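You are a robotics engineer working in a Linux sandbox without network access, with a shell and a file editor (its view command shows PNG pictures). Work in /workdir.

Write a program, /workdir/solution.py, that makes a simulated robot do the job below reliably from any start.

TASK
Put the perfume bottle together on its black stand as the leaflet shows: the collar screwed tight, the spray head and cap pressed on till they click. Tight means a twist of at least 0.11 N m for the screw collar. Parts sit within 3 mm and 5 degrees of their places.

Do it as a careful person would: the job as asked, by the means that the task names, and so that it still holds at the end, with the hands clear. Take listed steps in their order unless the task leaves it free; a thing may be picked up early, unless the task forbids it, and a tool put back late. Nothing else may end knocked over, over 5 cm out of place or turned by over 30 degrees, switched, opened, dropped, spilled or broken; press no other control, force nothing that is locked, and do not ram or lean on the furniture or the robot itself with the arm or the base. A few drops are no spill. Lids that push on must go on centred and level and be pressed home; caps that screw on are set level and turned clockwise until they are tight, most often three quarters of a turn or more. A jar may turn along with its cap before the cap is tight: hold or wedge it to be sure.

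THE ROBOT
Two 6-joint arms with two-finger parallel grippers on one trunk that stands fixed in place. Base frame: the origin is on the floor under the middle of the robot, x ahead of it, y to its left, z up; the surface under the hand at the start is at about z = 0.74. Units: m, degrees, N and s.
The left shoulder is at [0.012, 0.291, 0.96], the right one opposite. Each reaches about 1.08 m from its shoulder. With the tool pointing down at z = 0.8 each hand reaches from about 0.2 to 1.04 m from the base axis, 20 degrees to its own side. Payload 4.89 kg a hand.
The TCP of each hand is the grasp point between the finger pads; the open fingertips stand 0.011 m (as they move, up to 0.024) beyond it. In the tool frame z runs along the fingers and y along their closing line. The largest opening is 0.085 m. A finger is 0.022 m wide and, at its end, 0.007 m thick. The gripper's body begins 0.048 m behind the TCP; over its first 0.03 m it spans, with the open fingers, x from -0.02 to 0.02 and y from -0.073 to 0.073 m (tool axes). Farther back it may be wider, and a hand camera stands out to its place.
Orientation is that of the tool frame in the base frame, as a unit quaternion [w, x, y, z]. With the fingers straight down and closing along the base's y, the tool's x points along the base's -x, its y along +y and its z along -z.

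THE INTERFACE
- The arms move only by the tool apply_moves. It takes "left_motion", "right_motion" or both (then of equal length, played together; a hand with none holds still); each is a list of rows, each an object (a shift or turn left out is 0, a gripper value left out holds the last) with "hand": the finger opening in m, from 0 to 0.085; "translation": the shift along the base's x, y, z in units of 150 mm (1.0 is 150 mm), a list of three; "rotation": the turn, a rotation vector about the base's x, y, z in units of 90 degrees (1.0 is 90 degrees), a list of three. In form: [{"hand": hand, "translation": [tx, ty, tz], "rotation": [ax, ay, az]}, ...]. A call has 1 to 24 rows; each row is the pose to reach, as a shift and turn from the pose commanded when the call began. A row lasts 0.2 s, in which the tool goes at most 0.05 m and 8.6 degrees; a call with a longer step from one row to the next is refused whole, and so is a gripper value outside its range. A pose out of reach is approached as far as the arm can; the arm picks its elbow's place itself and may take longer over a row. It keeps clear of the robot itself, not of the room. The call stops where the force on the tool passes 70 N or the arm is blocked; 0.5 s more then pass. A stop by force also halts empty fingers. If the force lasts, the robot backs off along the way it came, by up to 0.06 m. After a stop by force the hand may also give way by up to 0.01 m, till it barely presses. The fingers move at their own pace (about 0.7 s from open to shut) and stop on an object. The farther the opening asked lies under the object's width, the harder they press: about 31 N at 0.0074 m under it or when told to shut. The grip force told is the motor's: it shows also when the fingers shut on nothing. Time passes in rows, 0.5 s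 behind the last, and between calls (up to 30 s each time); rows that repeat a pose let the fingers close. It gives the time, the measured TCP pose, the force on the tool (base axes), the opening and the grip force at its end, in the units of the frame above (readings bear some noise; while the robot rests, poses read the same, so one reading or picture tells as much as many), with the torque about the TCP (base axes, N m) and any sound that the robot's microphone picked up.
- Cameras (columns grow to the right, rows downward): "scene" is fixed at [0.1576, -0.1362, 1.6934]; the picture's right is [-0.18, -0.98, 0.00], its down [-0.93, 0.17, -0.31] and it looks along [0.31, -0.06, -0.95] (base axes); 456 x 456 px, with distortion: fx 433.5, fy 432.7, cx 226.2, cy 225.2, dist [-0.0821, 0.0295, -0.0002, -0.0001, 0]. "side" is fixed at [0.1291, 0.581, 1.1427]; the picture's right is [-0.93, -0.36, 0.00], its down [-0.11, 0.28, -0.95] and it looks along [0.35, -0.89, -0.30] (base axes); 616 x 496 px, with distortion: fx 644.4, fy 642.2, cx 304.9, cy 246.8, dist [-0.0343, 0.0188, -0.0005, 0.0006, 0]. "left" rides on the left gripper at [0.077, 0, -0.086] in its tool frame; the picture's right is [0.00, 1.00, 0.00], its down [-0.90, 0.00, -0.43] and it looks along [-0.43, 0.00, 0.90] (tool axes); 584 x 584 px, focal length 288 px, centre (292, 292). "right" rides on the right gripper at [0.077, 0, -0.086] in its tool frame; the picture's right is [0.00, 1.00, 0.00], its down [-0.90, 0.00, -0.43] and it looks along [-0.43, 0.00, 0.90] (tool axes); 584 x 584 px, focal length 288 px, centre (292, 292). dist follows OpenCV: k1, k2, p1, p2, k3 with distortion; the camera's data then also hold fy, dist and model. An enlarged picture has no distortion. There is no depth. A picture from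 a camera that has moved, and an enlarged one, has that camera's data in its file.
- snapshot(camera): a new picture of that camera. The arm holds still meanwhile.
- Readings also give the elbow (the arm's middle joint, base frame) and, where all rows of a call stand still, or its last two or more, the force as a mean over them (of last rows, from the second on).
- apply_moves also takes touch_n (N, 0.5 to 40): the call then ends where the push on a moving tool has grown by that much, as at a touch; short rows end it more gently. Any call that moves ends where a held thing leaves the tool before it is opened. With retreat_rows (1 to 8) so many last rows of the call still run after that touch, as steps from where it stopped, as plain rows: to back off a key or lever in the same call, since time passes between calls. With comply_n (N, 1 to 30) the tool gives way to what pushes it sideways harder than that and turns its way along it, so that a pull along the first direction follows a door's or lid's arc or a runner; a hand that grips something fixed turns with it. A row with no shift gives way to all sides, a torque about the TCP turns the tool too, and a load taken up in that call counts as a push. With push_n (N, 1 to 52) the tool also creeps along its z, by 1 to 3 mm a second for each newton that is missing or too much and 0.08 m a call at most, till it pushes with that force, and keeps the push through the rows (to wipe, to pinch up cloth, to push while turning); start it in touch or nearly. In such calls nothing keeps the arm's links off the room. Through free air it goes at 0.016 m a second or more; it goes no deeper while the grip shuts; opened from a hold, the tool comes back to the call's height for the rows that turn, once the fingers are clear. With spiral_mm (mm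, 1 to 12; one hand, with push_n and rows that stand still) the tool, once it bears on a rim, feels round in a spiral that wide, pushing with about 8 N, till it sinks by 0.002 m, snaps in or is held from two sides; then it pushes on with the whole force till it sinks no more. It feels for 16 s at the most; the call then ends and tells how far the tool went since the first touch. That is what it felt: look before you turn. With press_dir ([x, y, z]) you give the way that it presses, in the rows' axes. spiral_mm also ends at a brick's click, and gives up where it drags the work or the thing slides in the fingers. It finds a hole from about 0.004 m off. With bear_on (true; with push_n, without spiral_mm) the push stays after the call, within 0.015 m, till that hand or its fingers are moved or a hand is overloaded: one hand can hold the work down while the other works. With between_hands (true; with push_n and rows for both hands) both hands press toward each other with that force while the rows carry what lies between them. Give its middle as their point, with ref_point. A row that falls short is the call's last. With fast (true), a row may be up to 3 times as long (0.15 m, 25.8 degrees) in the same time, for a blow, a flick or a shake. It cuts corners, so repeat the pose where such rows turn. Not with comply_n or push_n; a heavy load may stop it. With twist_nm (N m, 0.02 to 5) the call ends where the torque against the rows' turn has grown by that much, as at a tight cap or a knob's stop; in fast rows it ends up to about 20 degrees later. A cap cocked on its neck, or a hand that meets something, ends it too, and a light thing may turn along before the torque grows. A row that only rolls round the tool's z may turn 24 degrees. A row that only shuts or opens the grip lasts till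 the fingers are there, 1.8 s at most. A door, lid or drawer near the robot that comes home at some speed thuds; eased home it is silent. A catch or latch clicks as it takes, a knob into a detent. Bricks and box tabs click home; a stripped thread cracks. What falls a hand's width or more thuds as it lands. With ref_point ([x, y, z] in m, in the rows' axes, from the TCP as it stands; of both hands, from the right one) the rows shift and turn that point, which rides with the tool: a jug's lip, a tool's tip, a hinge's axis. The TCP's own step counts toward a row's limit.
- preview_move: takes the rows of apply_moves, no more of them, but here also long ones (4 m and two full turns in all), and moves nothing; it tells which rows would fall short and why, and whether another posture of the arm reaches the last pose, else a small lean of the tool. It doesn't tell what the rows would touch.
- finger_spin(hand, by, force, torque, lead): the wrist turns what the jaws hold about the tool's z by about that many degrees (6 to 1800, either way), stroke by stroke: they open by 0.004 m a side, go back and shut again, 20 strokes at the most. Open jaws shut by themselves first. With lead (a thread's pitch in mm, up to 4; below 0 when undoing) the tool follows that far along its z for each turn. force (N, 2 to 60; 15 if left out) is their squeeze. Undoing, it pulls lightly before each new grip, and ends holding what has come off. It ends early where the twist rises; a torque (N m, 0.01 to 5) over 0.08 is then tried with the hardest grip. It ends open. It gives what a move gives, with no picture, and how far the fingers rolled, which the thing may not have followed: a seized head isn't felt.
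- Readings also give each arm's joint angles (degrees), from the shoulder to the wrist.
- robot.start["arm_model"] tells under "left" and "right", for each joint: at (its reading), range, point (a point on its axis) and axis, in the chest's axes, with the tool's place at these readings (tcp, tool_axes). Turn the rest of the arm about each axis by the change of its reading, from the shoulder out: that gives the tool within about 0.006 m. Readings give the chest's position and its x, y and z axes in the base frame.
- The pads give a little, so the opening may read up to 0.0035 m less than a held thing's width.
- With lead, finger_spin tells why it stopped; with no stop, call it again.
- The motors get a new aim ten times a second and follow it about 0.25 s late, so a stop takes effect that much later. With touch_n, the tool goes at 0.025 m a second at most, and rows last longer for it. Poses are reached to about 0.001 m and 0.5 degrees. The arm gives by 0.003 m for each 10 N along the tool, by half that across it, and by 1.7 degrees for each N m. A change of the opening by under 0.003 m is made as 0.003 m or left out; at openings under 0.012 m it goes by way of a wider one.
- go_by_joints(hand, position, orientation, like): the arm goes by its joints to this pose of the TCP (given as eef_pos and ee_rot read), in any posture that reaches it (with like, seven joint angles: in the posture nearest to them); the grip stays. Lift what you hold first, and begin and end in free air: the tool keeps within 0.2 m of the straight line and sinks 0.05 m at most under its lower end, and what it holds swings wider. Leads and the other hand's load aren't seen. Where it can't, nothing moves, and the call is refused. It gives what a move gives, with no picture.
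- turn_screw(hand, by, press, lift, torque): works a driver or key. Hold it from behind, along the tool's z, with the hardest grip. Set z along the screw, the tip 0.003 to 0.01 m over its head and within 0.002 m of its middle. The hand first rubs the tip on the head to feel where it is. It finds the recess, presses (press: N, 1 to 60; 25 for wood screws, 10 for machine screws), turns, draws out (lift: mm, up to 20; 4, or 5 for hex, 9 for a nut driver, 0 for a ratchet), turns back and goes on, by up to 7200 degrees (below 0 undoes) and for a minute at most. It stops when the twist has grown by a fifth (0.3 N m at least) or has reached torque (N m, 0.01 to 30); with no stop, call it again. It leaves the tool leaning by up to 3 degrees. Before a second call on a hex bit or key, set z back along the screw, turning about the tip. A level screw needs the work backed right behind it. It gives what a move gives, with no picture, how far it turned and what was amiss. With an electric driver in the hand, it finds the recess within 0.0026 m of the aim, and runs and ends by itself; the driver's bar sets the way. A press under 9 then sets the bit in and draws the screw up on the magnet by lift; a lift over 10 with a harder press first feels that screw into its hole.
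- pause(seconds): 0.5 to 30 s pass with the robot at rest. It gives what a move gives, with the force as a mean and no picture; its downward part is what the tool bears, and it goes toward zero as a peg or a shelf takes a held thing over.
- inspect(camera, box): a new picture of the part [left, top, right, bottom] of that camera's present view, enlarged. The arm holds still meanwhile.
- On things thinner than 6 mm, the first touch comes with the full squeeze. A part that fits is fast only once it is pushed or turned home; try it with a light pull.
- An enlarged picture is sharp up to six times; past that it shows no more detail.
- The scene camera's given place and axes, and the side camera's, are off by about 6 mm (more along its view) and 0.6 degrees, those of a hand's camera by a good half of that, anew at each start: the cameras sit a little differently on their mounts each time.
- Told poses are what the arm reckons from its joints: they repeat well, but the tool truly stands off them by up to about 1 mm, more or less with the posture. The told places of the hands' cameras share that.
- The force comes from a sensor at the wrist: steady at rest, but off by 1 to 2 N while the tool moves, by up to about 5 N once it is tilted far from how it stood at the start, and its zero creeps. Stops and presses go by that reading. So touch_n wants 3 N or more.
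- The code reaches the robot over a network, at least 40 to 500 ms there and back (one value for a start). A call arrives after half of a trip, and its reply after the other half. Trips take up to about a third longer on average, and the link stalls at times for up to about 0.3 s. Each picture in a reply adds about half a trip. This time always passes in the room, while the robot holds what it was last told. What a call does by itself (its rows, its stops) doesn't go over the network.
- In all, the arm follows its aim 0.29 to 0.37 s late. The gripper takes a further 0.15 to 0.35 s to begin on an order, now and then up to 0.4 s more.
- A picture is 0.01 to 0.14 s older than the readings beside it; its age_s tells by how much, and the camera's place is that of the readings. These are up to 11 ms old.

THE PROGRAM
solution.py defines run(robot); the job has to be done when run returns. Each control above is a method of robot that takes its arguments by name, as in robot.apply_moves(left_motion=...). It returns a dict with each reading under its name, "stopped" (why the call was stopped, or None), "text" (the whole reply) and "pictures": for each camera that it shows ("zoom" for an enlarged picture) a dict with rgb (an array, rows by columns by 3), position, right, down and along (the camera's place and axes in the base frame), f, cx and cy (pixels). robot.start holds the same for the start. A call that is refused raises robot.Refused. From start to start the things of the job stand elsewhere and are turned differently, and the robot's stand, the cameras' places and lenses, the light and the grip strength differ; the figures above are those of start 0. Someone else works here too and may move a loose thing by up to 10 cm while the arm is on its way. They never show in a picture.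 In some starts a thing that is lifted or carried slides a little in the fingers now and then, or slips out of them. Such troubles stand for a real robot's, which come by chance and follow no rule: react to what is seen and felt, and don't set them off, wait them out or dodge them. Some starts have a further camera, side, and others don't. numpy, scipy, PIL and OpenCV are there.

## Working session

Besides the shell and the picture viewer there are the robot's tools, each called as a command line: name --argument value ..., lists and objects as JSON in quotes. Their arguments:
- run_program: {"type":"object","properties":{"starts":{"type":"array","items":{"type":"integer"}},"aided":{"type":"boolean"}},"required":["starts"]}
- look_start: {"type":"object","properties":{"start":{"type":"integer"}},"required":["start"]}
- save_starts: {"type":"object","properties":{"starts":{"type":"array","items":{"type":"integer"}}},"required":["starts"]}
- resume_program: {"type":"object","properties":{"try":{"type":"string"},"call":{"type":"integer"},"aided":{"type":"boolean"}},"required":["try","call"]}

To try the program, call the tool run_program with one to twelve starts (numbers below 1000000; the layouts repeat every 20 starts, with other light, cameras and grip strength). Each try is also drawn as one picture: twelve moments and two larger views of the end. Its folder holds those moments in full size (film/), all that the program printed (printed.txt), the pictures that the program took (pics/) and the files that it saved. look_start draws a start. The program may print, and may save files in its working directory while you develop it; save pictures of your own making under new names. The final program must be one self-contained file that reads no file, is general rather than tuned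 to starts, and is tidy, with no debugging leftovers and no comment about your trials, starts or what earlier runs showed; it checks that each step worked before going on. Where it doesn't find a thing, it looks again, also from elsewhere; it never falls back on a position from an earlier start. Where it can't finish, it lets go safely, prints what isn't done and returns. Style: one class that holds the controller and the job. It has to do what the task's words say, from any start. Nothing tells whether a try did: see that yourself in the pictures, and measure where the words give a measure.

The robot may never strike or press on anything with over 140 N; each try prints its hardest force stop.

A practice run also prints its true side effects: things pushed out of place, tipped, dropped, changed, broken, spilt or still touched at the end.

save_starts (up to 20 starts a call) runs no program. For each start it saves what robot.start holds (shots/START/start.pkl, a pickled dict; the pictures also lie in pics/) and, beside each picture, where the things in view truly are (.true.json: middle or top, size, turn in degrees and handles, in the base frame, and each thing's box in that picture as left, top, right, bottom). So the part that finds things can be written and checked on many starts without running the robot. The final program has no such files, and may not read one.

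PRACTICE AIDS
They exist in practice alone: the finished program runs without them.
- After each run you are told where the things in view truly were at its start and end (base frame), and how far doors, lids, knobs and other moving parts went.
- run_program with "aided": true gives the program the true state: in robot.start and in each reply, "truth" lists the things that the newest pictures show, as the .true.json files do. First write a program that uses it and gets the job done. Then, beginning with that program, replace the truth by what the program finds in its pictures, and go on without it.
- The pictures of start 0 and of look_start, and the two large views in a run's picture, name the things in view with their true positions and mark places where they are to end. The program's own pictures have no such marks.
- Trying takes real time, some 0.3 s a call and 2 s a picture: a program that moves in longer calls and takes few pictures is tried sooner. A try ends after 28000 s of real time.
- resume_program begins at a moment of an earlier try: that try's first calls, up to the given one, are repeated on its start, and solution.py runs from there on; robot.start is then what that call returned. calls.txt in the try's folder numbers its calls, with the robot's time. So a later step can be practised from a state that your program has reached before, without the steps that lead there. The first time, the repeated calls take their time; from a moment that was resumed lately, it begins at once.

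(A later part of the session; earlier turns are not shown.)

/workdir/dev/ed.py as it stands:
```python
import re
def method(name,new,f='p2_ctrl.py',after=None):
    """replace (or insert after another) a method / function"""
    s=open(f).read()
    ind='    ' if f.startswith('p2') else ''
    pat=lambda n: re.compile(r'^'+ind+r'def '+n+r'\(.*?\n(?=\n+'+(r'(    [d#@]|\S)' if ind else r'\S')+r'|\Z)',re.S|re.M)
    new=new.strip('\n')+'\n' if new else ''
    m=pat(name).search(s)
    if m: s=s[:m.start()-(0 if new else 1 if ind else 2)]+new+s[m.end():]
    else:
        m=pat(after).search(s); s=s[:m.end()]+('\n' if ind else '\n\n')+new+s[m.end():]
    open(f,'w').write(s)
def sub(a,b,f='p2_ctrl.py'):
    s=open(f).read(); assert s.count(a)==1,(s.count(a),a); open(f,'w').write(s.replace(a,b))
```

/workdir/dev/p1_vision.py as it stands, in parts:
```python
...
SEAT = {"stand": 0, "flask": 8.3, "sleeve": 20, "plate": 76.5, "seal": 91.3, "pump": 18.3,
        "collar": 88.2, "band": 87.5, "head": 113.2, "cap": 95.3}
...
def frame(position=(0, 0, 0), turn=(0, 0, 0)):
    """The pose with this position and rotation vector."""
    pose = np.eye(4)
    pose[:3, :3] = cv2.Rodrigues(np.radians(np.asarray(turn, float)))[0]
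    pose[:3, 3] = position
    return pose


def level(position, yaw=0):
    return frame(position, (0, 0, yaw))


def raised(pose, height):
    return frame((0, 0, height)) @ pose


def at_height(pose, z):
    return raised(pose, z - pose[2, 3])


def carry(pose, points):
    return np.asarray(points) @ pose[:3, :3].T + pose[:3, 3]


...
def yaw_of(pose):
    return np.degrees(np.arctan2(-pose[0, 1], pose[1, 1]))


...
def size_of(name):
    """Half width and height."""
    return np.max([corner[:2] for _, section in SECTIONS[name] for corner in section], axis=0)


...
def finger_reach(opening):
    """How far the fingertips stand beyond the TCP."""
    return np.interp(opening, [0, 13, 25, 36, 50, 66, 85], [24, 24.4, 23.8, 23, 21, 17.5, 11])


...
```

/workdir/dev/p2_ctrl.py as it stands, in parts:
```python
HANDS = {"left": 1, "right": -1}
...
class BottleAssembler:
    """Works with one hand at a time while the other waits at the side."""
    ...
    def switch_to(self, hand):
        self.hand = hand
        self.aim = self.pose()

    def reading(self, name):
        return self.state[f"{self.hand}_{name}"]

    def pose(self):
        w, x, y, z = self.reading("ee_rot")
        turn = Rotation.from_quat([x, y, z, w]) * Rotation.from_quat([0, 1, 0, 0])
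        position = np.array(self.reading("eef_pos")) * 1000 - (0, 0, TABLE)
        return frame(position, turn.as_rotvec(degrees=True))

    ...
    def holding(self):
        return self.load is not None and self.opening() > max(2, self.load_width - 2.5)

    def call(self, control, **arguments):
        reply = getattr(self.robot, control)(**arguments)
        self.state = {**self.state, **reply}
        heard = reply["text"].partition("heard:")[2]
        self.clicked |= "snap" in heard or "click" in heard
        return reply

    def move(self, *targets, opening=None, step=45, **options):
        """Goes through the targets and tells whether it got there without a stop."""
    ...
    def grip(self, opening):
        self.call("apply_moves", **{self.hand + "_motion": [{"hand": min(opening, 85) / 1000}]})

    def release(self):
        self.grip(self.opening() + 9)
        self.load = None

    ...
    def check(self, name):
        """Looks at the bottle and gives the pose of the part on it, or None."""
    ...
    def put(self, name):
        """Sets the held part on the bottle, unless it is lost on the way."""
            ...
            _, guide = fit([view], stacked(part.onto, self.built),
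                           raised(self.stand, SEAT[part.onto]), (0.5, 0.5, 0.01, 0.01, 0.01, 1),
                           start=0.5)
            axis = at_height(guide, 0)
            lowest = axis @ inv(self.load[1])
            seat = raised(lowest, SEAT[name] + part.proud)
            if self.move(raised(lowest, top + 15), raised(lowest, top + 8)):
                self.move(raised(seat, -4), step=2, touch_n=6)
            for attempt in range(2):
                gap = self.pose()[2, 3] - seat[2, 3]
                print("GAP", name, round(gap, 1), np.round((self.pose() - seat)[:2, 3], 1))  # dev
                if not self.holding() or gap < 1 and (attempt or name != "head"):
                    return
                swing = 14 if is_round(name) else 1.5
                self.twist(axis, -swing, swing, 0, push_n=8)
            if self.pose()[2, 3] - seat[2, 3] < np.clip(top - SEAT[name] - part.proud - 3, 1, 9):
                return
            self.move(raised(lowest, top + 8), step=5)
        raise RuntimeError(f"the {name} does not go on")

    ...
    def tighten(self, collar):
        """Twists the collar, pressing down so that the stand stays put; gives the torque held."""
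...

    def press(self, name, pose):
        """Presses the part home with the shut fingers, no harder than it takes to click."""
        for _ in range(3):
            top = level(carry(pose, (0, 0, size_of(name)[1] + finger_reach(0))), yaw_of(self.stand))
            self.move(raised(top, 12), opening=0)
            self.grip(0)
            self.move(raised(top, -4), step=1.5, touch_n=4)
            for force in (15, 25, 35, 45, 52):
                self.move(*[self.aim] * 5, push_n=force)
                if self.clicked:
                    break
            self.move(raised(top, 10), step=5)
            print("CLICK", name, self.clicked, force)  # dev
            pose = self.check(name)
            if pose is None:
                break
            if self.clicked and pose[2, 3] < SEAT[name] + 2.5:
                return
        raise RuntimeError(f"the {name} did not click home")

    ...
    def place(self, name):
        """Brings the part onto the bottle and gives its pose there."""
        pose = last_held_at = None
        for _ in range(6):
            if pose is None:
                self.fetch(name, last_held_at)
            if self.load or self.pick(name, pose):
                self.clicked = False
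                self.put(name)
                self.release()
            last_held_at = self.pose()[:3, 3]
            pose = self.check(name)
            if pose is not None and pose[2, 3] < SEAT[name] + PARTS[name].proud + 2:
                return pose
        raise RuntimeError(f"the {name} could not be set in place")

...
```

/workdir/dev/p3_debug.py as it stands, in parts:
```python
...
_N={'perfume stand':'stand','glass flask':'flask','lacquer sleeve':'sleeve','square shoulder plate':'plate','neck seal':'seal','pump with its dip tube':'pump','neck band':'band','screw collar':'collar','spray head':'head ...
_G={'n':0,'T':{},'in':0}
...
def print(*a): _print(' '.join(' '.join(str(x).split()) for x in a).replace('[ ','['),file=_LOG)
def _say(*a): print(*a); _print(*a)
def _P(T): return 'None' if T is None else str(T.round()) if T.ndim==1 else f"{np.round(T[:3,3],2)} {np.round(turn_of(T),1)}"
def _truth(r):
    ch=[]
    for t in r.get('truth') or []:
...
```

```bash
cd /workdir/runs && grep "TRUE.*head\|CLICK" 015_start11/log.txt | tail -12 | cut -c1-200; grep "CLICK head" -B16 015_start11/log.txt | grep "^#" | cut -c1-200; for d in 015_* 016_* 019_* 030_*; do [ -f $d/log.txt ] && grep -q "CLICK cap" $d/log.txt && echo $d $(for n in flask sleeve plate seal pump collar band head cap; do grep -o " $n([-0-9,]*)" $d/log.txt | tail -1 | sed 's/.*,//;s/)//'; done); done
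```

```text
TRUE head(432,-148,14,27,-92,0)
TRUE head(432,-148,140,153,-92,0)
TRUE head(497,39,138,151,-96,0)
TRUE head(465,43,128,141,-95,0)
TRUE head(466,43,119,132,-95,0)
TRUE head(465,43,119,132,-95,0)
TRUE head(466,43,119,132,-95,0)
TRUE head(466,44,118,132,-95,3)
TRUE head(466,44,113,127,-95,4)
TRUE head(465,43,113,127,-95,4)
CLICK head True
CLICK cap True
#247 inspect right 
#248 ap r n2 t460.9 [464.7 44.2 167.7] [-0.1 0.3 -5.6] F [-0.7, -0.6, -0.4] Mz -0.02 o 1.9 2  
#249 ap r n1 t461.9 [465. 44.3 168. ] [-0.1 0.2 -5.6] F [-0.1, -0.5, -0.4] Mz -0.01 o 0.0 30  
#250 ap r n11 t464.7 [464.9 44.1 155.6] [-0.1 0.2 -5.6] F [0.0, -0.1, 1.2] Mz 0.0 o 0.0 27 touch_n=4 stopped in row 11 (right hand): TOUCH
#251 ap r n6 t466.7 [465.2 44.8 155.1] [0.2 -0.2 -5.6] F [-1.1, -0.9, 15.6] Mz 0.01 o 0.0 27 push_n=15 
#252 ap r n6 t468.7 [465.2 45. 149.8] [0.2 -0.1 -5.6] F [-3.4, -1.8, 17.1] Mz -0.01 o 0.0 27 push_n=25 heard: snap
#253 ap r n6 t470.6 [464.4 44. 163. ] [0.1 0. -5.6] F [0.3, 0.0, -0.5] Mz -0.02 o 0.0 30  
015_start0 0 0 0 0 0 0 0 0 0
015_start10 0 0 0 0 0 0 0 0 0
015_start11 0 0 0 0 0 0 0 4 0
015_start5 0 0 0 0 0 0 0 0 0
015_start6 0 0 0 0 0 0 0 0 0
015_start7 0 0 0 0 0 0 0 2 0
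015_start8 0 0 0 0 0 0 0 0 0
015_start9 0 0 0 0 0 0 0 1 0
016_start12 0 0 0 0 0 0 0 1 0
016_start13 0 0 0 0 0 0 0 0 0
016_start14 0 0 0 0 0 0 0 1 0
019_start12 0 0 0 0 0 0 0 1 0
019_start16 0 0 0 0 0 0 0 1 0
019_start17 0 0 0 0 0 0 0 0 0
019_start18 0 0 0 0 0 0 0 1 0
019_start19 0 0 0 0 0 0 0 0 0
019_start3 0 0 0 0 0 0 0 1 0
030_start101 0 0 0 0 0 0 0 1 0
```

```bash
cd /workdir/dev && cat > /tmp/h.py <<'EOF'

def _exp(self):
    self.switch_to('right'); _G['job']=self; _G['part']='head'
    for yaw in (-50,40):
        g=level((464.8,44.1,140),yaw)
        self.move(at_height(g,self.pose()[2,3]),opening=22); self.move(g,step=8)
        self.grip(0); self.call('snapshot',camera='right'); self.release(); self.call('snapshot',camera='right')
    self.move(raised(g,30)); self.call('snapshot',camera='right')
BottleAssembler.assemble=_exp
_init=BottleAssembler.__init__
def _dinit(self,robot):
    robot.start.update(robot.pause(seconds=0.5)); robot.start['pictures']={h:robot.snapshot(camera=h)['pictures'][h] for h in HANDS}; _init(self,robot)
BottleAssembler.__init__=_dinit
EOF
./mk dev /tmp/h.py; grep -n " 470.6" ../runs/015_start11/calls.txt
```

```text
1378 ../solution.py
253:253 470.6 s apply_moves
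```

resume_program --try "015_start11" --call 253 --aided true

```text
start 11: the program ran to its end; ended at 490 s after 18 calls; force stops 0; side effects: none; picture: runs/033_start11/film.png
truly, at the start (base frame, m): perfume stand middle [0.465, 0.042, 0.75], turned -94.0 degrees; glass flask middle [0.439, 0.303, 0.788], turned -94.0 degrees; lacquer sleeve middle [0.517, 0.297, 0.774], turned -94.0 degrees; square shoulder plate middle [0.516, -0.108, 0.756], turned -92.0 degrees; neck seal middle [0.432, 0.208, 0.752], turned -94.0 degrees; pump with its dip tube middle [0.51, 0.202, 0.801], turned -94.0 degrees; neck band middle [0.417, -0.303, 0.743], turned -167.0 degrees; screw collar middle [0.434, -0.093, 0.754], turned -92.0 degrees; spray head middle [0.432, -0.148, 0.75], turned -92.0 degrees; round perfume cap middle [0.513, -0.194, 0.764], turned -92.0 degrees; trim tray middle [0.474, -0.145, 0.747], turned -92.0 degrees; bottle tray middle [0.474, 0.255, 0.787], turned -94.0 degrees; perfume leaflet middle [0.691, 0.077, 0.873], turned -91.0 degrees; purple pyjama top middle [0.854, -0.335, 0.784], its own corners (two of the hem, then the upper outer ends) [[0.948, -0.326, 0.743], [0.844, -0.355, 0.742], [0.933, -0.206, 0.752], [0.923, -0.394, 0.741]], the middle of its top edge [0.743, -0.305, 0.744], 12% lying open
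truly, at the end (base frame, m): perfume stand middle [0.465, 0.043, 0.75], turned -96.0 degrees; glass flask middle [0.465, 0.043, 0.792], turned -97.0 degrees; lacquer sleeve middle [0.465, 0.043, 0.79], turned -96.0 degrees; square shoulder plate middle [0.465, 0.043, 0.822], turned -96.0 degrees; neck seal middle [0.465, 0.043, 0.836], turned -102.0 degrees; pump with its dip tube middle [0.465, 0.043, 0.809], turned -105.0 degrees; neck band middle [0.465, 0.043, 0.831], turned -171.0 degrees; screw collar middle [0.465, 0.043, 0.837], turned -107.0 degrees; spray head middle [0.465, 0.043, 0.86], turned -95.0 degrees; round perfume cap middle [0.513, -0.194, 0.764], turned -92.0 degrees; perfume leaflet middle [0.691, 0.077, 0.873], turned -91.0 degrees; trim tray middle [0.474, -0.145, 0.747], turned -92.0 degrees; bottle tray middle [0.474, 0.255, 0.787], turned -94.0 degrees
calls 15 built 0
```

```bash
cd /workdir/runs && grep -v "^ match\|^ fit" $(ls -d 033*)/log.txt | cut -c1-300
```

```text
TRUE stand(465,43,0,20,-96,0) flask(465,43,8,97,-97,0) sleeve(465,43,20,80,-96,0) plate(465,43,76,87,-96,0) seal(466,43,91,102,-102,0) pump(465,43,18,120,-105,0) band(466,43,87,94,-171,0) collar(465,43,88,107,-107,0) head(465,43,113,127,-95,4) cap(513,-194,4,44,-92,0) leaflet(691,77,0,265,-91,0) tra
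#1 ap r n7 t474.4 [465.3 43.5 162.9] [-0. 0.1 -49.9] F [0.3, -0.6, -0.5] Mz -0.01 o 22.0 0  
#2 ap r n4 t475.9 [465.6 43.9 140.7] [-0. 0.1 -49.9] F [0.0, -0.3, 0.2] Mz 0.0 o 22.0 0  
#3 ap r n1 t477.5 [465.5 43.9 140.7] [-0. 0.1 -49.8] F [0.1, -0.8, 0.5] Mz 0.0 o 13.3 37  
TRUE head(466,44,113,127,-95,4)
#4 snapshot right 
#5 ap r n1 t478.9 [465.5 43.9 140.8] [-0. 0.1 -49.8] F [-0.1, -0.5, 0.0] Mz 0.0 o 22.0 0  
TRUE head(466,43,113,127,-95,4)
#6 snapshot right 
#7 ap r n13 t482.5 [465.2 44.2 141.1] [-0. -0.4 40.1] F [0.1, -0.7, -0.2] Mz -0.01 o 22.0 0  
#8 ap r n2 t483.6 [465.2 44.2 141.1] [-0. -0.4 40. ] F [-0.1, -0.5, -0.2] Mz -0.01 o 22.0 0  
#9 ap r n1 t485.0 [465. 44. 139.7] [-0. -0.4 40. ] F [-0.4, -0.5, -0.6] Mz -0.01 o 13.3 37  
TRUE head(465,44,113,127,-95,4)
#10 snapshot right 
#11 ap r n1 t486.6 [465.1 44. 140.9] [-0. -0.4 40. ] F [-0.1, -0.7, -0.6] Mz -0.02 o 22.0 0  
TRUE head(465,43,113,127,-95,4)
#12 snapshot right 
#13 ap r n2 t488.0 [465. 44.2 170.1] [-0. -0.1 40. ] F [0.0, -0.1, -0.7] Mz -0.02 o 22.0 0  
#14 snapshot right 
#15 ap r n1 t489.6 [465. 44.3 170. ] [-0. -0.1 40. ] F [-0.2, -0.3, -0.8] Mz -0.02 o 30.7 0  
Not done: flask, sleeve, plate, seal, pump, collar, band, head, cap.
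```

```bash
cd /workdir/dev && cat > h_press.py <<'EOF'

_tr=_truth
def _truth(r):
    print('   ',*[(_N[t['name']],t['tilt'],[round(c*1000,1) for c in t['centre']]) for t in r.get('truth') or [] if t['name'] in('spray head','pump with its dip tube')])
def _exp(self):
    self.switch_to('right'); _G['job']=self; _G['part']='head'
    top=level((*XY,119.3+13+24),YAW)
    self.move(raised(top,12),opening=OPEN); self.grip(OPEN)
    self.move(raised(top,-4),step=1.5,touch_n=4)
    p0=self.pose(); f0=np.array(self.reading('force'))
    for force in FORCES:
        if GAIN: self.aim2=frame(GAIN*(np.array(self.reading('force'))-f0)*(1,1,0))@self.aim
        else: self.aim2=self.aim
        self.move(*[self.aim2]*5,push_n=force)
        if self.clicked: break
    self.move(raised(top,10),step=5)
BottleAssembler.assemble=_exp
_init=BottleAssembler.__init__
def _dinit(self,robot):
    robot.start.update(robot.pause(seconds=0.5)); robot.start['pictures']={h:robot.snapshot(camera=h)['pictures'][h] for h in HANDS}; _init(self,robot)
BottleAssembler.__init__=_dinit
EOF
(cat h_press.py; echo 'XY=(464.9,44.1);YAW=-5.6;OPEN=8;GAIN=0;FORCES=(15,25,35)') > /tmp/h.py; ./mk dev /tmp/h.py; grep -B3 -A3 "^#247" ../runs/015_start11/log.txt | cut -c1-200
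```

```text
1387 ../solution.py
TRUE head(465,43,119,132,-95,0)
#245 ap r n3 t456.0 [465.5 43.8 165.3] [0. 0.2 -4.6] F [-0.4, -0.4, -0.7] Mz -0.03 o 22.0 0  
#246 ap r n3 t457.4 [435.5 45.2 165.4] [0. 0. -4.6] F [0.0, -0.6, -0.2] Mz -0.01 o 85.3 0  
#247 inspect right 
 match stand 8 0.54 [465.02 43.38 0. ] [-0. 0. -5.6]
 match stand 9 0.57 [464.95 43.38 0. ] [-0. 0. -5.6]
 match head 9 0.74 [464.64 43.88 119.35] [-0.1 0. -5.6]
```

resume_program --try "015_start11" --call 247 --aided true

```text
start 11: the program ran to its end; ended at 474 s after 11 calls; force stops 0; side effects: none; picture: runs/034_start11/film.png
truly, at the start (base frame, m): perfume stand middle [0.465, 0.042, 0.75], turned -94.0 degrees; glass flask middle [0.439, 0.303, 0.788], turned -94.0 degrees; lacquer sleeve middle [0.517, 0.297, 0.774], turned -94.0 degrees; square shoulder plate middle [0.516, -0.108, 0.756], turned -92.0 degrees; neck seal middle [0.432, 0.208, 0.752], turned -94.0 degrees; pump with its dip tube middle [0.51, 0.202, 0.801], turned -94.0 degrees; neck band middle [0.417, -0.303, 0.743], turned -167.0 degrees; screw collar middle [0.434, -0.093, 0.754], turned -92.0 degrees; spray head middle [0.432, -0.148, 0.75], turned -92.0 degrees; round perfume cap middle [0.513, -0.194, 0.764], turned -92.0 degrees; trim tray middle [0.474, -0.145, 0.747], turned -92.0 degrees; bottle tray middle [0.474, 0.255, 0.787], turned -94.0 degrees; perfume leaflet middle [0.691, 0.077, 0.873], turned -91.0 degrees; purple pyjama top middle [0.854, -0.335, 0.784], its own corners (two of the hem, then the upper outer ends) [[0.948, -0.326, 0.743], [0.844, -0.355, 0.742], [0.933, -0.206, 0.752], [0.923, -0.394, 0.741]], the middle of its top edge [0.743, -0.305, 0.744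], 12% lying open
truly, at the end (base frame, m): perfume stand middle [0.465, 0.043, 0.75], turned -96.0 degrees; glass flask middle [0.466, 0.043, 0.792], turned -97.0 degrees; lacquer sleeve middle [0.465, 0.043, 0.79], turned -96.0 degrees; square shoulder plate middle [0.465, 0.043, 0.822], turned -95.0 degrees; neck seal middle [0.466, 0.043, 0.836], turned -102.0 degrees; pump with its dip tube middle [0.466, 0.044, 0.809], turned -105.0 degrees; neck band middle [0.466, 0.043, 0.831], turned -171.0 degrees; screw collar middle [0.466, 0.043, 0.837], turned -106.0 degrees; spray head middle [0.466, 0.044, 0.859], turned -95.0 degrees; round perfume cap middle [0.513, -0.194, 0.764], turned -92.0 degrees; perfume leaflet middle [0.691, 0.077, 0.873], turned -91.0 degrees; trim tray middle [0.474, -0.145, 0.747], turned -92.0 degrees; bottle tray middle [0.474, 0.255, 0.787], turned -94.0 degrees
calls 8 built 0
```

```bash
cd /workdir/runs && grep -v "^ match\|^ fit" $(ls -d 034*)/log.txt | cut -c1-300
```

```text
 ('pump', 0, [465.0, 43.0, 809.0]) ('head', 0, [465.0, 43.0, 865.0])
#1 ap r n2 t461.0 [465.6 44.4 168.6] [-0. 0.1 -5.6] F [-0.6, -0.5, -0.2] Mz -0.01 o 7.1 0  
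 ('pump', 0, [465.0, 43.0, 809.0]) ('head', 0, [465.0, 43.0, 865.0])
#2 ap r n1 t462.0 [465.6 44.4 168.6] [-0. 0.1 -5.6] F [-0.4, -0.6, -0.6] Mz -0.01 o 7.1 0  
 ('pump', 0, [465.0, 43.0, 809.0]) ('head', 0, [465.0, 43.0, 865.0])
#3 ap r n11 t464.9 [465.2 44.4 156. ] [-0.1 0.1 -5.6] F [-0.1, -0.4, 1.4] Mz -0.01 o 7.1 0 touch_n=4 stopped in row 11 (right hand): TOUCH
 ('pump', 0, [465.0, 43.0, 809.0]) ('head', 0, [466.0, 43.0, 865.0])
#4 ap r n6 t466.8 [466. 44.5 155.4] [0.1 -0.3 -5.6] F [-1.4, -1.5, 16.1] Mz -0.01 o 7.1 0 push_n=15 
 ('pump', 0, [465.0, 43.0, 809.0]) ('head', 3, [466.0, 44.0, 865.0])
#5 ap r n6 t468.8 [465.8 44.6 153.2] [0.1 -0.3 -5.6] F [-2.7, -2.8, 24.0] Mz 0.0 o 7.7 1 push_n=25 
 ('pump', 0, [465.0, 43.0, 809.0]) ('head', 4, [466.0, 44.0, 863.0])
#6 ap r n6 t470.7 [466. 45.1 149.5] [0.2 -0.3 -5.6] F [-4.6, -4.6, 35.2] Mz 0.01 o 8.1 2 push_n=35 heard: snap
 ('pump', 0, [466.0, 44.0, 809.0]) ('head', 3, [466.0, 44.0, 859.0])
#7 ap r n7 t472.9 [465.1 44.1 160.9] [0. 0. -5.6] F [0.2, -0.4, -0.6] Mz -0.01 o 7.1 0  
 ('pump', 0, [466.0, 44.0, 809.0]) ('head', 1, [466.0, 44.0, 859.0])
#8 ap r n1 t474.4 [465.1 44.2 160.9] [0. 0. -5.6] F [0.0, 0.0, -0.6] Mz -0.02 o 16.1 0  
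 ('pump', 0, [466.0, 44.0, 809.0]) ('head', 1, [466.0, 44.0, 859.0])
Not done: flask, sleeve, plate, seal, pump, collar, band, head, cap.
```

```bash
cd /workdir/dev && (cat h_press.py; echo 'XY=(464.9,44.1);YAW=-5.6;OPEN=0;GAIN=0.3;FORCES=range(8,53,3)') > /tmp/h.py; ./mk dev /tmp/h.py
```

```text
1387 ../solution.py
```

resume_program --try "015_start11" --call 247 --aided true

```text
start 11: the program ran to its end; ended at 482 s after 15 calls; force stops 0; side effects: none; picture: runs/035_start11/film.png
truly, at the start (base frame, m): perfume stand middle [0.465, 0.042, 0.75], turned -94.0 degrees; glass flask middle [0.439, 0.303, 0.788], turned -94.0 degrees; lacquer sleeve middle [0.517, 0.297, 0.774], turned -94.0 degrees; square shoulder plate middle [0.516, -0.108, 0.756], turned -92.0 degrees; neck seal middle [0.432, 0.208, 0.752], turned -94.0 degrees; pump with its dip tube middle [0.51, 0.202, 0.801], turned -94.0 degrees; neck band middle [0.417, -0.303, 0.743], turned -167.0 degrees; screw collar middle [0.434, -0.093, 0.754], turned -92.0 degrees; spray head middle [0.432, -0.148, 0.75], turned -92.0 degrees; round perfume cap middle [0.513, -0.194, 0.764], turned -92.0 degrees; trim tray middle [0.474, -0.145, 0.747], turned -92.0 degrees; bottle tray middle [0.474, 0.255, 0.787], turned -94.0 degrees; perfume leaflet middle [0.691, 0.077, 0.873], turned -91.0 degrees; purple pyjama top middle [0.854, -0.335, 0.784], its own corners (two of the hem, then the upper outer ends) [[0.948, -0.326, 0.743], [0.844, -0.355, 0.742], [0.933, -0.206, 0.752], [0.923, -0.394, 0.741]], the middle of its top edge [0.743, -0.305, 0.744], 12% lying open
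truly, at the end (base frame, m): perfume stand middle [0.465, 0.043, 0.75], turned -96.0 degrees; lacquer sleeve middle [0.465, 0.043, 0.79], turned -96.0 degrees; square shoulder plate middle [0.465, 0.043, 0.822], turned -96.0 degrees; pump with its dip tube middle [0.465, 0.043, 0.809], turned -105.0 degrees; neck band middle [0.466, 0.043, 0.831], turned -171.0 degrees; screw collar middle [0.465, 0.043, 0.837], turned -106.0 degrees; spray head middle [0.465, 0.043, 0.859], turned -95.0 degrees; round perfume cap middle [0.513, -0.194, 0.764], turned -92.0 degrees; perfume leaflet middle [0.691, 0.077, 0.873], turned -91.0 degrees; trim tray middle [0.474, -0.145, 0.747], turned -92.0 degrees; bottle tray middle [0.474, 0.255, 0.787], turned -94.0 degrees
calls 12 built 0
```

```bash
cd /workdir/runs && grep -v "^ match\|^ fit" $(ls -d 035*)/log.txt | cut -c1-300
```

```text
 ('pump', 0, [465.0, 43.0, 809.0]) ('head', 0, [465.0, 43.0, 865.0])
#1 ap r n2 t461.0 [464.8 44.9 168.3] [-0. 0.1 -5.6] F [-0.4, -0.2, 0.1] Mz -0.01 o 0.0 30  
 ('pump', 0, [465.0, 43.0, 809.0]) ('head', 0, [465.0, 43.0, 865.0])
#2 ap r n1 t462.0 [464.8 44.9 168.4] [-0. 0.1 -5.6] F [-0.4, -0.6, -0.1] Mz -0.01 o 0.0 30  
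 ('pump', 0, [465.0, 43.0, 809.0]) ('head', 0, [465.0, 43.0, 865.0])
#3 ap r n11 t465.1 [464.9 45.2 155.6] [-0. 0.1 -5.6] F [-0.1, -0.2, 1.3] Mz -0.01 o 0.0 30 touch_n=4 stopped in row 11 (right hand): TOUCH
 ('pump', 0, [465.0, 43.0, 809.0]) ('head', 1, [466.0, 43.0, 865.0])
#4 ap r n6 t467.0 [465.3 45.4 155.3] [0.1 0. -5.6] F [-1.3, -0.2, 9.1] Mz -0.01 o 0.0 26 push_n=8 
 ('pump', 0, [465.0, 43.0, 809.0]) ('head', 2, [466.0, 44.0, 865.0])
#5 ap r n6 t469.0 [465.1 45.5 155.2] [0.1 -0.1 -5.6] F [-0.5, -0.2, 11.0] Mz 0.0 o 0.0 27 push_n=11 
 ('pump', 0, [465.0, 43.0, 809.0]) ('head', 2, [466.0, 44.0, 865.0])
#6 ap r n6 t471.0 [465.4 45.9 154.9] [0.1 -0.2 -5.6] F [-0.8, -0.8, 15.4] Mz 0.0 o 0.0 26 push_n=14 
 ('pump', 0, [465.0, 43.0, 809.0]) ('head', 4, [466.0, 44.0, 865.0])
#7 ap r n6 t472.9 [465.5 45.8 154.7] [0.2 -0.2 -5.6] F [-1.3, -0.4, 17.7] Mz -0.01 o 0.0 27 push_n=17 
 ('pump', 0, [465.0, 43.0, 809.0]) ('head', 4, [466.0, 44.0, 865.0])
#8 ap r n6 t474.9 [465.1 45.3 153.1] [0.4 -0.2 -5.6] F [-2.1, 0.0, 19.2] Mz -0.01 o 0.0 27 push_n=20 
 ('pump', 0, [465.0, 43.0, 809.0]) ('head', 6, [466.0, 43.0, 863.0])
#9 ap r n6 t476.9 [464.9 45.6 152.9] [0.2 -0.3 -5.6] F [-1.4, -0.6, 22.7] Mz -0.01 o 0.0 26 push_n=23 
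 ('pump', 0, [466.0, 43.0, 809.0]) ('head', 6, [466.0, 44.0, 863.0])
#10 ap r n6 t478.8 [464.6 45.2 149.5] [0.3 -0.4 -5.6] F [0.0, -0.6, 20.4] Mz 0.0 o 0.0 27 push_n=26 heard: snap
 ('pump', 0, [466.0, 43.0, 809.0]) ('head', 4, [466.0, 43.0, 859.0])
#11 ap r n6 t480.8 [464.9 44.6 162.8] [-0. 0.1 -5.6] F [-0.2, 0.3, -0.5] Mz -0.02 o 0.0 30  
 ('pump', 0, [465.0, 43.0, 809.0]) ('head', 3, [465.0, 43.0, 859.0])
#12 ap r n1 t482.3 [465. 44.5 162.8] [-0. 0.1 -5.6] F [-0.6, 0.3, -0.4] Mz -0.02 o 9.9 0  
 ('pump', 0, [465.0, 43.0, 809.0]) ('head', 3, [465.0, 43.0, 859.0])
Not done: flask, sleeve, plate, seal, pump, collar, band, head, cap.
```

```bash
cd /workdir/dev && (cat h_press.py; echo 'XY=(464.9,44.1);YAW=-5.6;OPEN=8;GAIN=0.3;FORCES=range(8,53,3)') > /tmp/h.py; ./mk dev /tmp/h.py
```

```text
1387 ../solution.py
```

resume_program --try "015_start11" --call 247 --aided true

```text
start 11: the program ran to its end; ended at 484 s after 16 calls; force stops 0; side effects: none; picture: runs/036_start11/film.png
truly, at the start (base frame, m): perfume stand middle [0.465, 0.042, 0.75], turned -94.0 degrees; glass flask middle [0.439, 0.303, 0.788], turned -94.0 degrees; lacquer sleeve middle [0.517, 0.297, 0.774], turned -94.0 degrees; square shoulder plate middle [0.516, -0.108, 0.756], turned -92.0 degrees; neck seal middle [0.432, 0.208, 0.752], turned -94.0 degrees; pump with its dip tube middle [0.51, 0.202, 0.801], turned -94.0 degrees; neck band middle [0.417, -0.303, 0.743], turned -167.0 degrees; screw collar middle [0.434, -0.093, 0.754], turned -92.0 degrees; spray head middle [0.432, -0.148, 0.75], turned -92.0 degrees; round perfume cap middle [0.513, -0.194, 0.764], turned -92.0 degrees; trim tray middle [0.474, -0.145, 0.747], turned -92.0 degrees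; bottle tray middle [0.474, 0.255, 0.787], turned -94.0 degrees; perfume leaflet middle [0.691, 0.077, 0.873], turned -91.0 degrees; purple pyjama top middle [0.854, -0.335, 0.784], its own corners (two of the hem, then the upper outer ends) [[0.948, -0.326, 0.743], [0.844, -0.355, 0.742], [0.933, -0.206, 0.752], [0.923, -0.394, 0.741]], the middle of its top edge [0.743, -0.305, 0.744], 12% lying open
truly, at the end (base frame, m): perfume stand middle [0.465, 0.043, 0.75], turned -96.0 degrees; lacquer sleeve middle [0.465, 0.043, 0.79], turned -96.0 degrees; square shoulder plate middle [0.465, 0.043, 0.822], turned -95.0 degrees; pump with its dip tube middle [0.466, 0.043, 0.809], turned -105.0 degrees; neck band middle [0.466, 0.043, 0.831], turned -171.0 degrees; screw collar middle [0.465, 0.043, 0.837], turned -106.0 degrees; spray head middle [0.466, 0.043, 0.859], turned -95.0 degrees; round perfume cap middle [0.513, -0.194, 0.764], turned -92.0 degrees; perfume leaflet middle [0.691, 0.077, 0.873], turned -91.0 degrees; trim tray middle [0.474, -0.145, 0.747], turned -92.0 degrees; bottle tray middle [0.474, 0.255, 0.787], turned -94.0 degrees
calls 13 built 0
```

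```bash
cd /workdir/runs && cat > ../dev/pl <<'EOF'
#!/bin/bash
cd /workdir/runs; grep -v "^ match\|^ fit" $(ls -d * | tail -1)/log.txt | sed "s/^ ('pump.*'head',/   head/" | awk '/^#/{printf "\n%s",substr($0,1,130);next}{printf "%s",substr($0,1,100)}'
EOF
chmod +x ../dev/pl; ../dev/pl
```

```text
   head 0, [465.0, 43.0, 865.0])
#1 ap r n2 t461.0 [464.8 44.9 168.4] [-0. 0.1 -5.6] F [-0.4, -0.2, 0.1] Mz -0.01 o 7.1 0     head 0, [465.0, 43.0, 865.0])
#2 ap r n1 t462.0 [464.8 44.9 168.4] [-0. 0.1 -5.6] F [-0.4, -0.6, -0.1] Mz -0.01 o 7.1 0     head 0, [465.0, 43.0, 865.0])
#3 ap r n11 t465.0 [464.9 45. 155.9] [-0. 0.1 -5.6] F [0.3, 0.1, 1.3] Mz 0.01 o 7.1 0 touch_n=4 stopped in row 11 (right hand): TO   head 1, [465.0, 43.0, 865.0])
#4 ap r n6 t466.9 [465.4 45.3 155.7] [0. 0. -5.6] F [-0.6, -0.9, 7.4] Mz 0.01 o 7.1 0 push_n=8    head 1, [466.0, 44.0, 865.0])
#5 ap r n6 t468.9 [465.2 45. 155.5] [0.1 -0.1 -5.6] F [0.3, -0.2, 11.5] Mz 0.01 o 7.1 0 push_n=11    head 2, [466.0, 43.0, 865.0])
#6 ap r n6 t470.8 [465.3 45.1 155.4] [0.1 -0.2 -5.6] F [0.0, -0.2, 13.4] Mz 0.01 o 7.1 0 push_n=14    head 2, [466.0, 43.0, 865.0])
#7 ap r n6 t472.8 [465.8 45.1 155.2] [0.1 -0.2 -5.6] F [-0.9, -0.7, 17.6] Mz 0.01 o 7.1 0 push_n=17    head 2, [466.0, 44.0, 865.0])
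#8 ap r n6 t474.8 [465.5 44.8 155. ] [0.2 -0.3 -5.6] F [-0.3, -0.1, 19.4] Mz 0.0 o 7.1 0 push_n=20    head 2, [466.0, 43.0, 865.0])
#9 ap r n6 t476.7 [465.3 44.8 152.9] [0.4 -0.3 -5.6] F [-1.0, -1.7, 23.5] Mz -0.01 o 7.1 0 push_n=23    head 3, [466.0, 43.0, 863.0])
#10 ap r n6 t478.7 [465.3 44.8 152.6] [0.4 -0.4 -5.6] F [-1.3, -2.0, 25.7] Mz 0.0 o 7.1 1 push_n=26    head 3, [466.0, 43.0, 863.0])
#11 ap r n6 t480.7 [464.9 44.4 149.2] [0.4 -0.4 -5.6] F [-0.9, -0.7, 27.5] Mz -0.01 o 7.1 1 push_n=29 heard: snap   head 2, [466.0, 43.0, 859.0])
#12 ap r n7 t482.8 [464.7 44.9 161.3] [-0. 0.1 -5.6] F [-0.2, -0.6, -0.3] Mz -0.02 o 7.1 0     head 2, [466.0, 43.0, 859.0])
#13 ap r n1 t484.2 [464.7 44.9 161.3] [-0. 0.1 -5.6] F [-0.3, -0.6, -0.1] Mz -0.03 o 16.1 0     head 2, [466.0, 43.0, 859.0])Not done: flask, sleeve, plate, seal, pump, collar, band, head, cap.
```

```bash
cd /workdir/dev && (cat h_press.py; cat <<'EOF'
def _exp(self):
    self.switch_to('right'); _G['job']=self; _G['part']='head'
    f0=np.array(self.reading('force'))
    for force in (8,12,16,18,20,22,24,26):
        self.aim2=frame(0.3*(np.array(self.reading('force'))-(0.6,0.2,0))*(1,1,0))@self.aim
        self.move(self.aim2@level((0,0,0),20),self.aim2@level((0,0,0),-20),self.aim2,push_n=force)
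        if self.clicked or self.pose()[2,3]<136: break
    self.release()
BottleAssembler.assemble=_exp
EOF
) > /tmp/h.py; ./mk dev /tmp/h.py
```

```text
1395 ../solution.py
```

resume_program --try "019_start3" --call 358 --aided true

```text
start 3: the program ran to its end; ended at 1066 s after 9 calls; force stops 0; side effects: none; picture: runs/037_start3/film.png
truly, at the start (base frame, m): perfume stand middle [0.501, -0.076, 0.75], turned -96.0 degrees; glass flask middle [0.421, 0.177, 0.788], turned -88.0 degrees; lacquer sleeve middle [0.499, 0.179, 0.774], turned -88.0 degrees; square shoulder plate middle [0.526, -0.238, 0.756], turned -83.0 degrees; neck seal middle [0.423, 0.082, 0.752], turned -88.0 degrees; pump with its dip tube middle [0.501, 0.084, 0.801], turned -88.0 degrees; neck band middle [0.439, -0.351, 0.747], turned 2.0 degrees; screw collar middle [0.443, -0.236, 0.754], turned -83.0 degrees; spray head middle [0.45, -0.291, 0.75], turned -83.0 degrees; round perfume cap middle [0.537, -0.323, 0.764], turned -83.0 degrees; perfume leaflet middle [0.695, -0.004, 0.873], turned -90.0 degrees; bottle tray middle [0.46, 0.133, 0.787], turned -88.0 degrees; trim tray middle [0.491, -0.281, 0.747], turned -83.0 degrees
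truly, at the end (base frame, m): perfume stand middle [0.502, -0.076, 0.75], turned -97.0 degrees; lacquer sleeve middle [0.502, -0.076, 0.79], turned -97.0 degrees; square shoulder plate middle [0.502, -0.076, 0.822], turned -97.0 degrees; pump with its dip tube middle [0.502, -0.076, 0.809], turned -104.0 degrees; neck band middle [0.502, -0.076, 0.831], turned -159.0 degrees; screw collar middle [0.502, -0.076, 0.837], turned -101.0 degrees; spray head middle [0.502, -0.076, 0.86], turned -99.0 degrees; round perfume cap middle [0.537, -0.323, 0.764], turned -83.0 degrees; perfume leaflet middle [0.695, -0.004, 0.873], turned -90.0 degrees; trim tray middle [0.491, -0.281, 0.747], turned -83.0 degrees; bottle tray middle [0.46, 0.133, 0.787], turned -88.0 degrees
calls 6 built 0
```

```bash
/workdir/dev/pl
```

```text
   head 0, [502.0, -76.0, 865.0])
#1 ap r n13 t1050.6 [501.6 -76.4 144.3] [-0.5 -0. -7.1] F [0.2, 0.3, 6.9] Mz 0.0 o 12.8 29 push_n=8    head 0, [502.0, -77.0, 865.0])
#2 ap r n13 t1054.3 [501.1 -76.5 143. ] [-0.1 -0.4 -7.3] F [0.2, 0.6, 12.6] Mz 0.01 o 12.8 30 push_n=12    head 0, [502.0, -76.0, 864.0])
#3 ap r n13 t1058.1 [501.2 -76.1 141.9] [0. -0.3 -7. ] F [0.4, -0.4, 16.5] Mz 0.01 o 12.8 30 push_n=16    head 0, [502.0, -76.0, 862.0])
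#4 ap r n13 t1061.8 [501.5 -76.1 139.1] [0. -0.3 -7.1] F [0.0, -0.7, 18.7] Mz -0.01 o 12.8 30 push_n=18 heard: snap   head 0, [502.0, -76.0, 860.0])
#5 ap r n1 t1063.8 [501.5 -76.2 139.2] [0. -0.2 -7. ] F [1.8, 0.8, 1.8] Mz 0.01 o 22.1 0     head 0, [502.0, -76.0, 860.0])
#6 ap r n1 t1065.5 [501.5 -76.2 139.2] [0. -0.2 -7. ] F [2.2, 0.5, 1.7] Mz 0.01 o 30.7 0     head 0, [502.0, -76.0, 860.0])Not done: flask, sleeve, plate, seal, pump, collar, band, head, cap.
```

```bash
cd /workdir/dev && cat > /tmp/e.py <<'EOF'
from ed import *
sub('''            for attempt in range(2):
                gap = self.pose()[2, 3] - seat[2, 3]
                print("GAP", name, round(gap, 1), np.round((self.pose() - seat)[:2, 3], 1))  # dev
                if not self.holding() or gap < 1 and (attempt or name != "head"):
                    return
''','''            for _ in range(2):
                print("GAP", name, *np.round((self.pose() - seat)[[2, 0, 1], 3], 1))  # dev
                if not self.holding() or self.pose()[2, 3] < seat[2, 3] + 1:
                    return
''')
method('bear_down','''
    def bear_down(self, forces, swing):
        """Pushes ever harder, twisting to and fro and giving way sideways, until there is a click."""
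        idle, lowest = np.array(self.reading("force")), self.pose()[2, 3] - 8
        for force in forces:
            eased = frame((self.reading("force") - idle) * (0.3, 0.3, 0)) @ self.aim
            self.move(*(eased @ level((0, 0, 0), swing * way) for way in (0, 1, -1, 0, 0)),
                      push_n=force)
            if self.clicked or self.pose()[2, 3] < lowest:
                break
        print("CLICK", _G["part"] + "H" * bool(swing), self.clicked, force)  # dev
''',after='screw')
method('press','''
    def press(self, name, pose):
        """Presses the part home with the fingertips, unless it has clicked home already."""
        for _ in range(4):
            if self.clicked and pose[2, 3] < SEAT[name] + 2.5:
                return
            top = level(carry(pose, (0, 0, size_of(name)[1] + finger_reach(0))), yaw_of(self.stand))
            # Tips that stand a little apart keep the small head level.
            opening = 8 if name == "head" else 0
            self.move(raised(top, 12), opening=opening)
            self.grip(opening)
            self.move(raised(top, -4), step=1.5, touch_n=4)
            self.bear_down(range(12, 53, 5), 0)
            self.move(raised(top, 10), step=5)
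            pose = self.check(name)
            if pose is None:
                break
        raise RuntimeError(f"the {name} did not click home")
''')
sub('''                self.put(name)
                self.release()
''','''                self.put(name)
                if name == "head" and self.holding():
                    # Let go on the stem's tip, it could spring off.
                    self.bear_down(range(8, int(0.8 * self.reading("gripper_force")), 2), 20)
                self.release()
''')
EOF
PYTHONPATH=. python /tmp/e.py; cat > /tmp/h.py <<'EOF'

def _exp(self):
    self.switch_to('right'); _G['job']=self; _G['part']='collar'
    c=level((529,-147,88.2))
    self.move(at_height(self.aim,170))
    self.tighten(c)
BottleAssembler.assemble=_exp
_init=BottleAssembler.__init__
def _dinit(self,robot):
    robot.start.update(robot.pause(seconds=0.5)); robot.start['pictures']={h:robot.snapshot(camera=h)['pictures'][h] for h in HANDS}; _init(self,robot)
BottleAssembler.__init__=_dinit
EOF
./mk dev /tmp/h.py; grep -A60 ">> place collar" ../runs/030_start101/log.txt | grep -n "twist_nm\|TRUE" | cut -c1-250;  grep -B22 ">> tighten" ../runs/030_start101/log.txt | cut -c1-200
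```

```text
1387 ../solution.py
4:#163 ap r n23 t323.6 [528.3 -146.4 123.5] [0.2 -0.3 -84.9] F [-1.2, 0.1, 10.5] Mz 0.01 o 24.8 35 push_n=11 twist_nm=0.08 
5:TRUE collar(529,-147,93,112,100,0)
7:TRUE collar(528,-147,93,112,100,0)
10:#167 ap r n23 t338.4 [528.6 -146.8 121. ] [0.1 0.1 -85.1] F [-1.5, -0.7, 10.4] Mz 0.0 o 24.8 34 push_n=11 twist_nm=0.08 
11:TRUE collar(529,-147,92,111,-60,0)
13:TRUE collar(528,-147,92,111,-60,0)
16:#171 ap r n23 t355.3 [528.1 -147.2 121.4] [0.2 -0. -85.1] F [-1.4, 0.4, 10.3] Mz -0.01 o 24.0 35 push_n=11 twist_nm=0.08 
17:TRUE collar(529,-147,91,110,140,0)
19:TRUE collar(528,-147,91,110,140,0)
22:TRUE collar(529,-147,91,110,140,0)
23:#175 ap r n23 t370.3 [528.2 -146.9 119.6] [0.2 -0.1 -84.7] F [-1.3, 0.2, 9.7] Mz 0.01 o 24.8 35 push_n=11 twist_nm=0.08 
24:TRUE collar(528,-147,90,109,-20,0)
26:TRUE collar(529,-147,90,109,-20,0)
29:TRUE collar(528,-147,90,110,-20,0)
30:#179 ap r n23 t386.9 [528.5 -147.3 118.9] [0.1 0.2 -85.1] F [-0.3, 0.7, 9.4] Mz 0.0 o 24.8 34 push_n=11 twist_nm=0.08 
31:TRUE collar(529,-147,89,109,-180,0)
35:TRUE collar(528,-147,89,109,-180,0)
36:#183 ap r n23 t402.7 [528.3 -146.9 117.7] [0.2 -0. -85.1] F [0.1, 0.1, 10.1] Mz -0.01 o 24.0 35 push_n=11 twist_nm=0.08 
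37:TRUE collar(528,-147,88,108,20,0)
39:TRUE collar(529,-147,88,108,20,0)
42:TRUE collar(528,-147,88,108,20,0)
43:#187 ap r n23 t418.0 [528.1 -147.1 117.3] [0. 0. -20.7] F [-0.7, 0.3, 1.8] Mz -0.04 o 24.8 35 push_n=11 twist_nm=0.08 stopped in row 14 (right hand): the torque grew by the amount asked; the commanded pose is now the measured one
44:TRUE pump(529,-147,18,120,-105,0) collar(529,-147,88,107,-75,0)
46:TRUE collar(528,-147,88,107,-75,0)
57:TRUE seal(529,-147,91,102,-103,0) collar(529,-147,88,107,-81,0)
60:TRUE pump(529,-147,18,120,-107,0) collar(529,-147,88,107,-87,0)
TRUE collar(529,-147,88,107,-103,0)
torque 0.12
#199 ap r n3 t440.6 [528.5 -147.1 118.9] [0.2 -0.4 24.2] F [-0.6, 1.1, 10.0] Mz 0.15 o 24.4 35 push_n=12 
TRUE flask(529,-147,8,97,-105,0) sleeve(529,-147,20,80,-104,0) seal(529,-147,91,102,-108,0) pump(529,-147,18,120,-112,0) collar(529,-147,88,107,-107,0)
torque 0.15
#200 ap r n3 t442.1 [528.2 -146.9 118.5] [0.1 -0.4 18.4] F [-2.1, 0.5, 12.0] Mz 0.15 o 24.8 34 push_n=12 
TRUE collar(528,-147,88,107,-109,0)
torque 0.15
#201 ap r n3 t443.6 [528.4 -147. 117.4] [0.2 -0.1 11.9] F [-0.5, 0.0, 12.6] Mz 0.14 o 24.8 35 push_n=12 
TRUE pump(528,-147,17,119,-114,0)
torque 0.14
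#202 ap r n3 t445.2 [528.6 -146.9 116.8] [-0. -0.2 6. ] F [-0.7, 0.3, 11.5] Mz 0.08 o 24.8 35 push_n=12 
torque 0.08
#203 ap r n3 t446.7 [528.4 -147. 116.2] [0.3 -0.3 -0.1] F [-0.1, 0.6, 9.4] Mz -0.05 o 24.4 35 push_n=12 
torque -0.05
#204 ap r n3 t448.2 [528.8 -146.9 115.7] [0. -0.2 -5.8] F [-1.6, -0.6, 11.4] Mz 0.15 o 24.0 35 push_n=12 
TRUE collar(529,-147,88,107,-110,0)
torque 0.15
#205 ap r n3 t449.8 [528.6 -147.2 115. ] [0.1 -0.3 -11.6] F [-0.2, 0.5, 11.7] Mz 0.17 o 24.4 35 push_n=12 
TRUE stand(528,-147,0,20,-106,0) flask(528,-147,8,97,-107,0) sleeve(529,-147,20,80,-106,0) plate(528,-147,76,87,-106,0) seal(529,-147,91,102,-111,0) pump(528,-147,17,119,-118,0) collar(528,-147,88,107
torque 0.17
#206 ap r n1 t451.5 [528.6 -147.2 115. ] [0.1 -0.3 -11.6] F [-0.2, 0.1, 0.7] Mz -0.01 o 33.6 0  
>> tighten  0.15 
```

resume_program --try "029_start101" --call 228 --aided true

```text
start 101: the program ran to its end; ended at 534 s after 20 calls; force stops 0; side effects: none; picture: runs/038_start101/film.png
truly, at the start (base frame, m): perfume stand middle [0.528, -0.147, 0.75], turned -102.0 degrees; glass flask middle [0.522, 0.105, 0.788], turned -82.0 degrees; lacquer sleeve middle [0.599, 0.117, 0.774], turned -82.0 degrees; square shoulder plate middle [0.562, -0.285, 0.756], turned -87.0 degrees; neck seal middle [0.536, 0.011, 0.752], turned -82.0 degrees; pump with its dip tube middle [0.613, 0.023, 0.801], turned -82.0 degrees; neck band middle [0.453, -0.497, 0.743], turned -150.0 degrees; screw collar middle [0.479, -0.278, 0.754], turned -87.0 degrees; spray head middle [0.482, -0.332, 0.75], turned -87.0 degrees; round perfume cap middle [0.566, -0.371, 0.764], turned -87.0 degrees; bottle tray middle [0.566, 0.066, 0.787], turned -82.0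 degrees; perfume leaflet middle [0.775, -0.156, 0.873], turned -96.0 degrees; trim tray middle [0.524, -0.325, 0.747], turned -87.0 degrees
truly, at the end (base frame, m): perfume stand middle [0.528, -0.147, 0.75], turned -104.0 degrees; glass flask middle [0.528, -0.147, 0.792], turned -105.0 degrees; lacquer sleeve middle [0.528, -0.147, 0.79], turned -104.0 degrees; square shoulder plate middle [0.529, -0.147, 0.822], turned -104.0 degrees; neck seal middle [0.528, -0.147, 0.836], turned -139.0 degrees; pump with its dip tube middle [0.528, -0.147, 0.809], turned -179.0 degrees; neck band middle [0.453, -0.497, 0.743], turned -150.0 degrees; screw collar middle [0.528, -0.147, 0.837], turned 161.0 degrees; spray head middle [0.482, -0.332, 0.75], turned -87.0 degrees; round perfume cap middle [0.566, -0.371, 0.764], turned -87.0 degrees; trim tray middle [0.524, -0.325, 0.747], turned -87.0 degrees; perfume leaflet middle [0.775, -0.156, 0.873], turned -96.0 degrees; bottle tray middle [0.566, 0.066, 0.787], turned -82.0 degrees
calls 17 built 0
```

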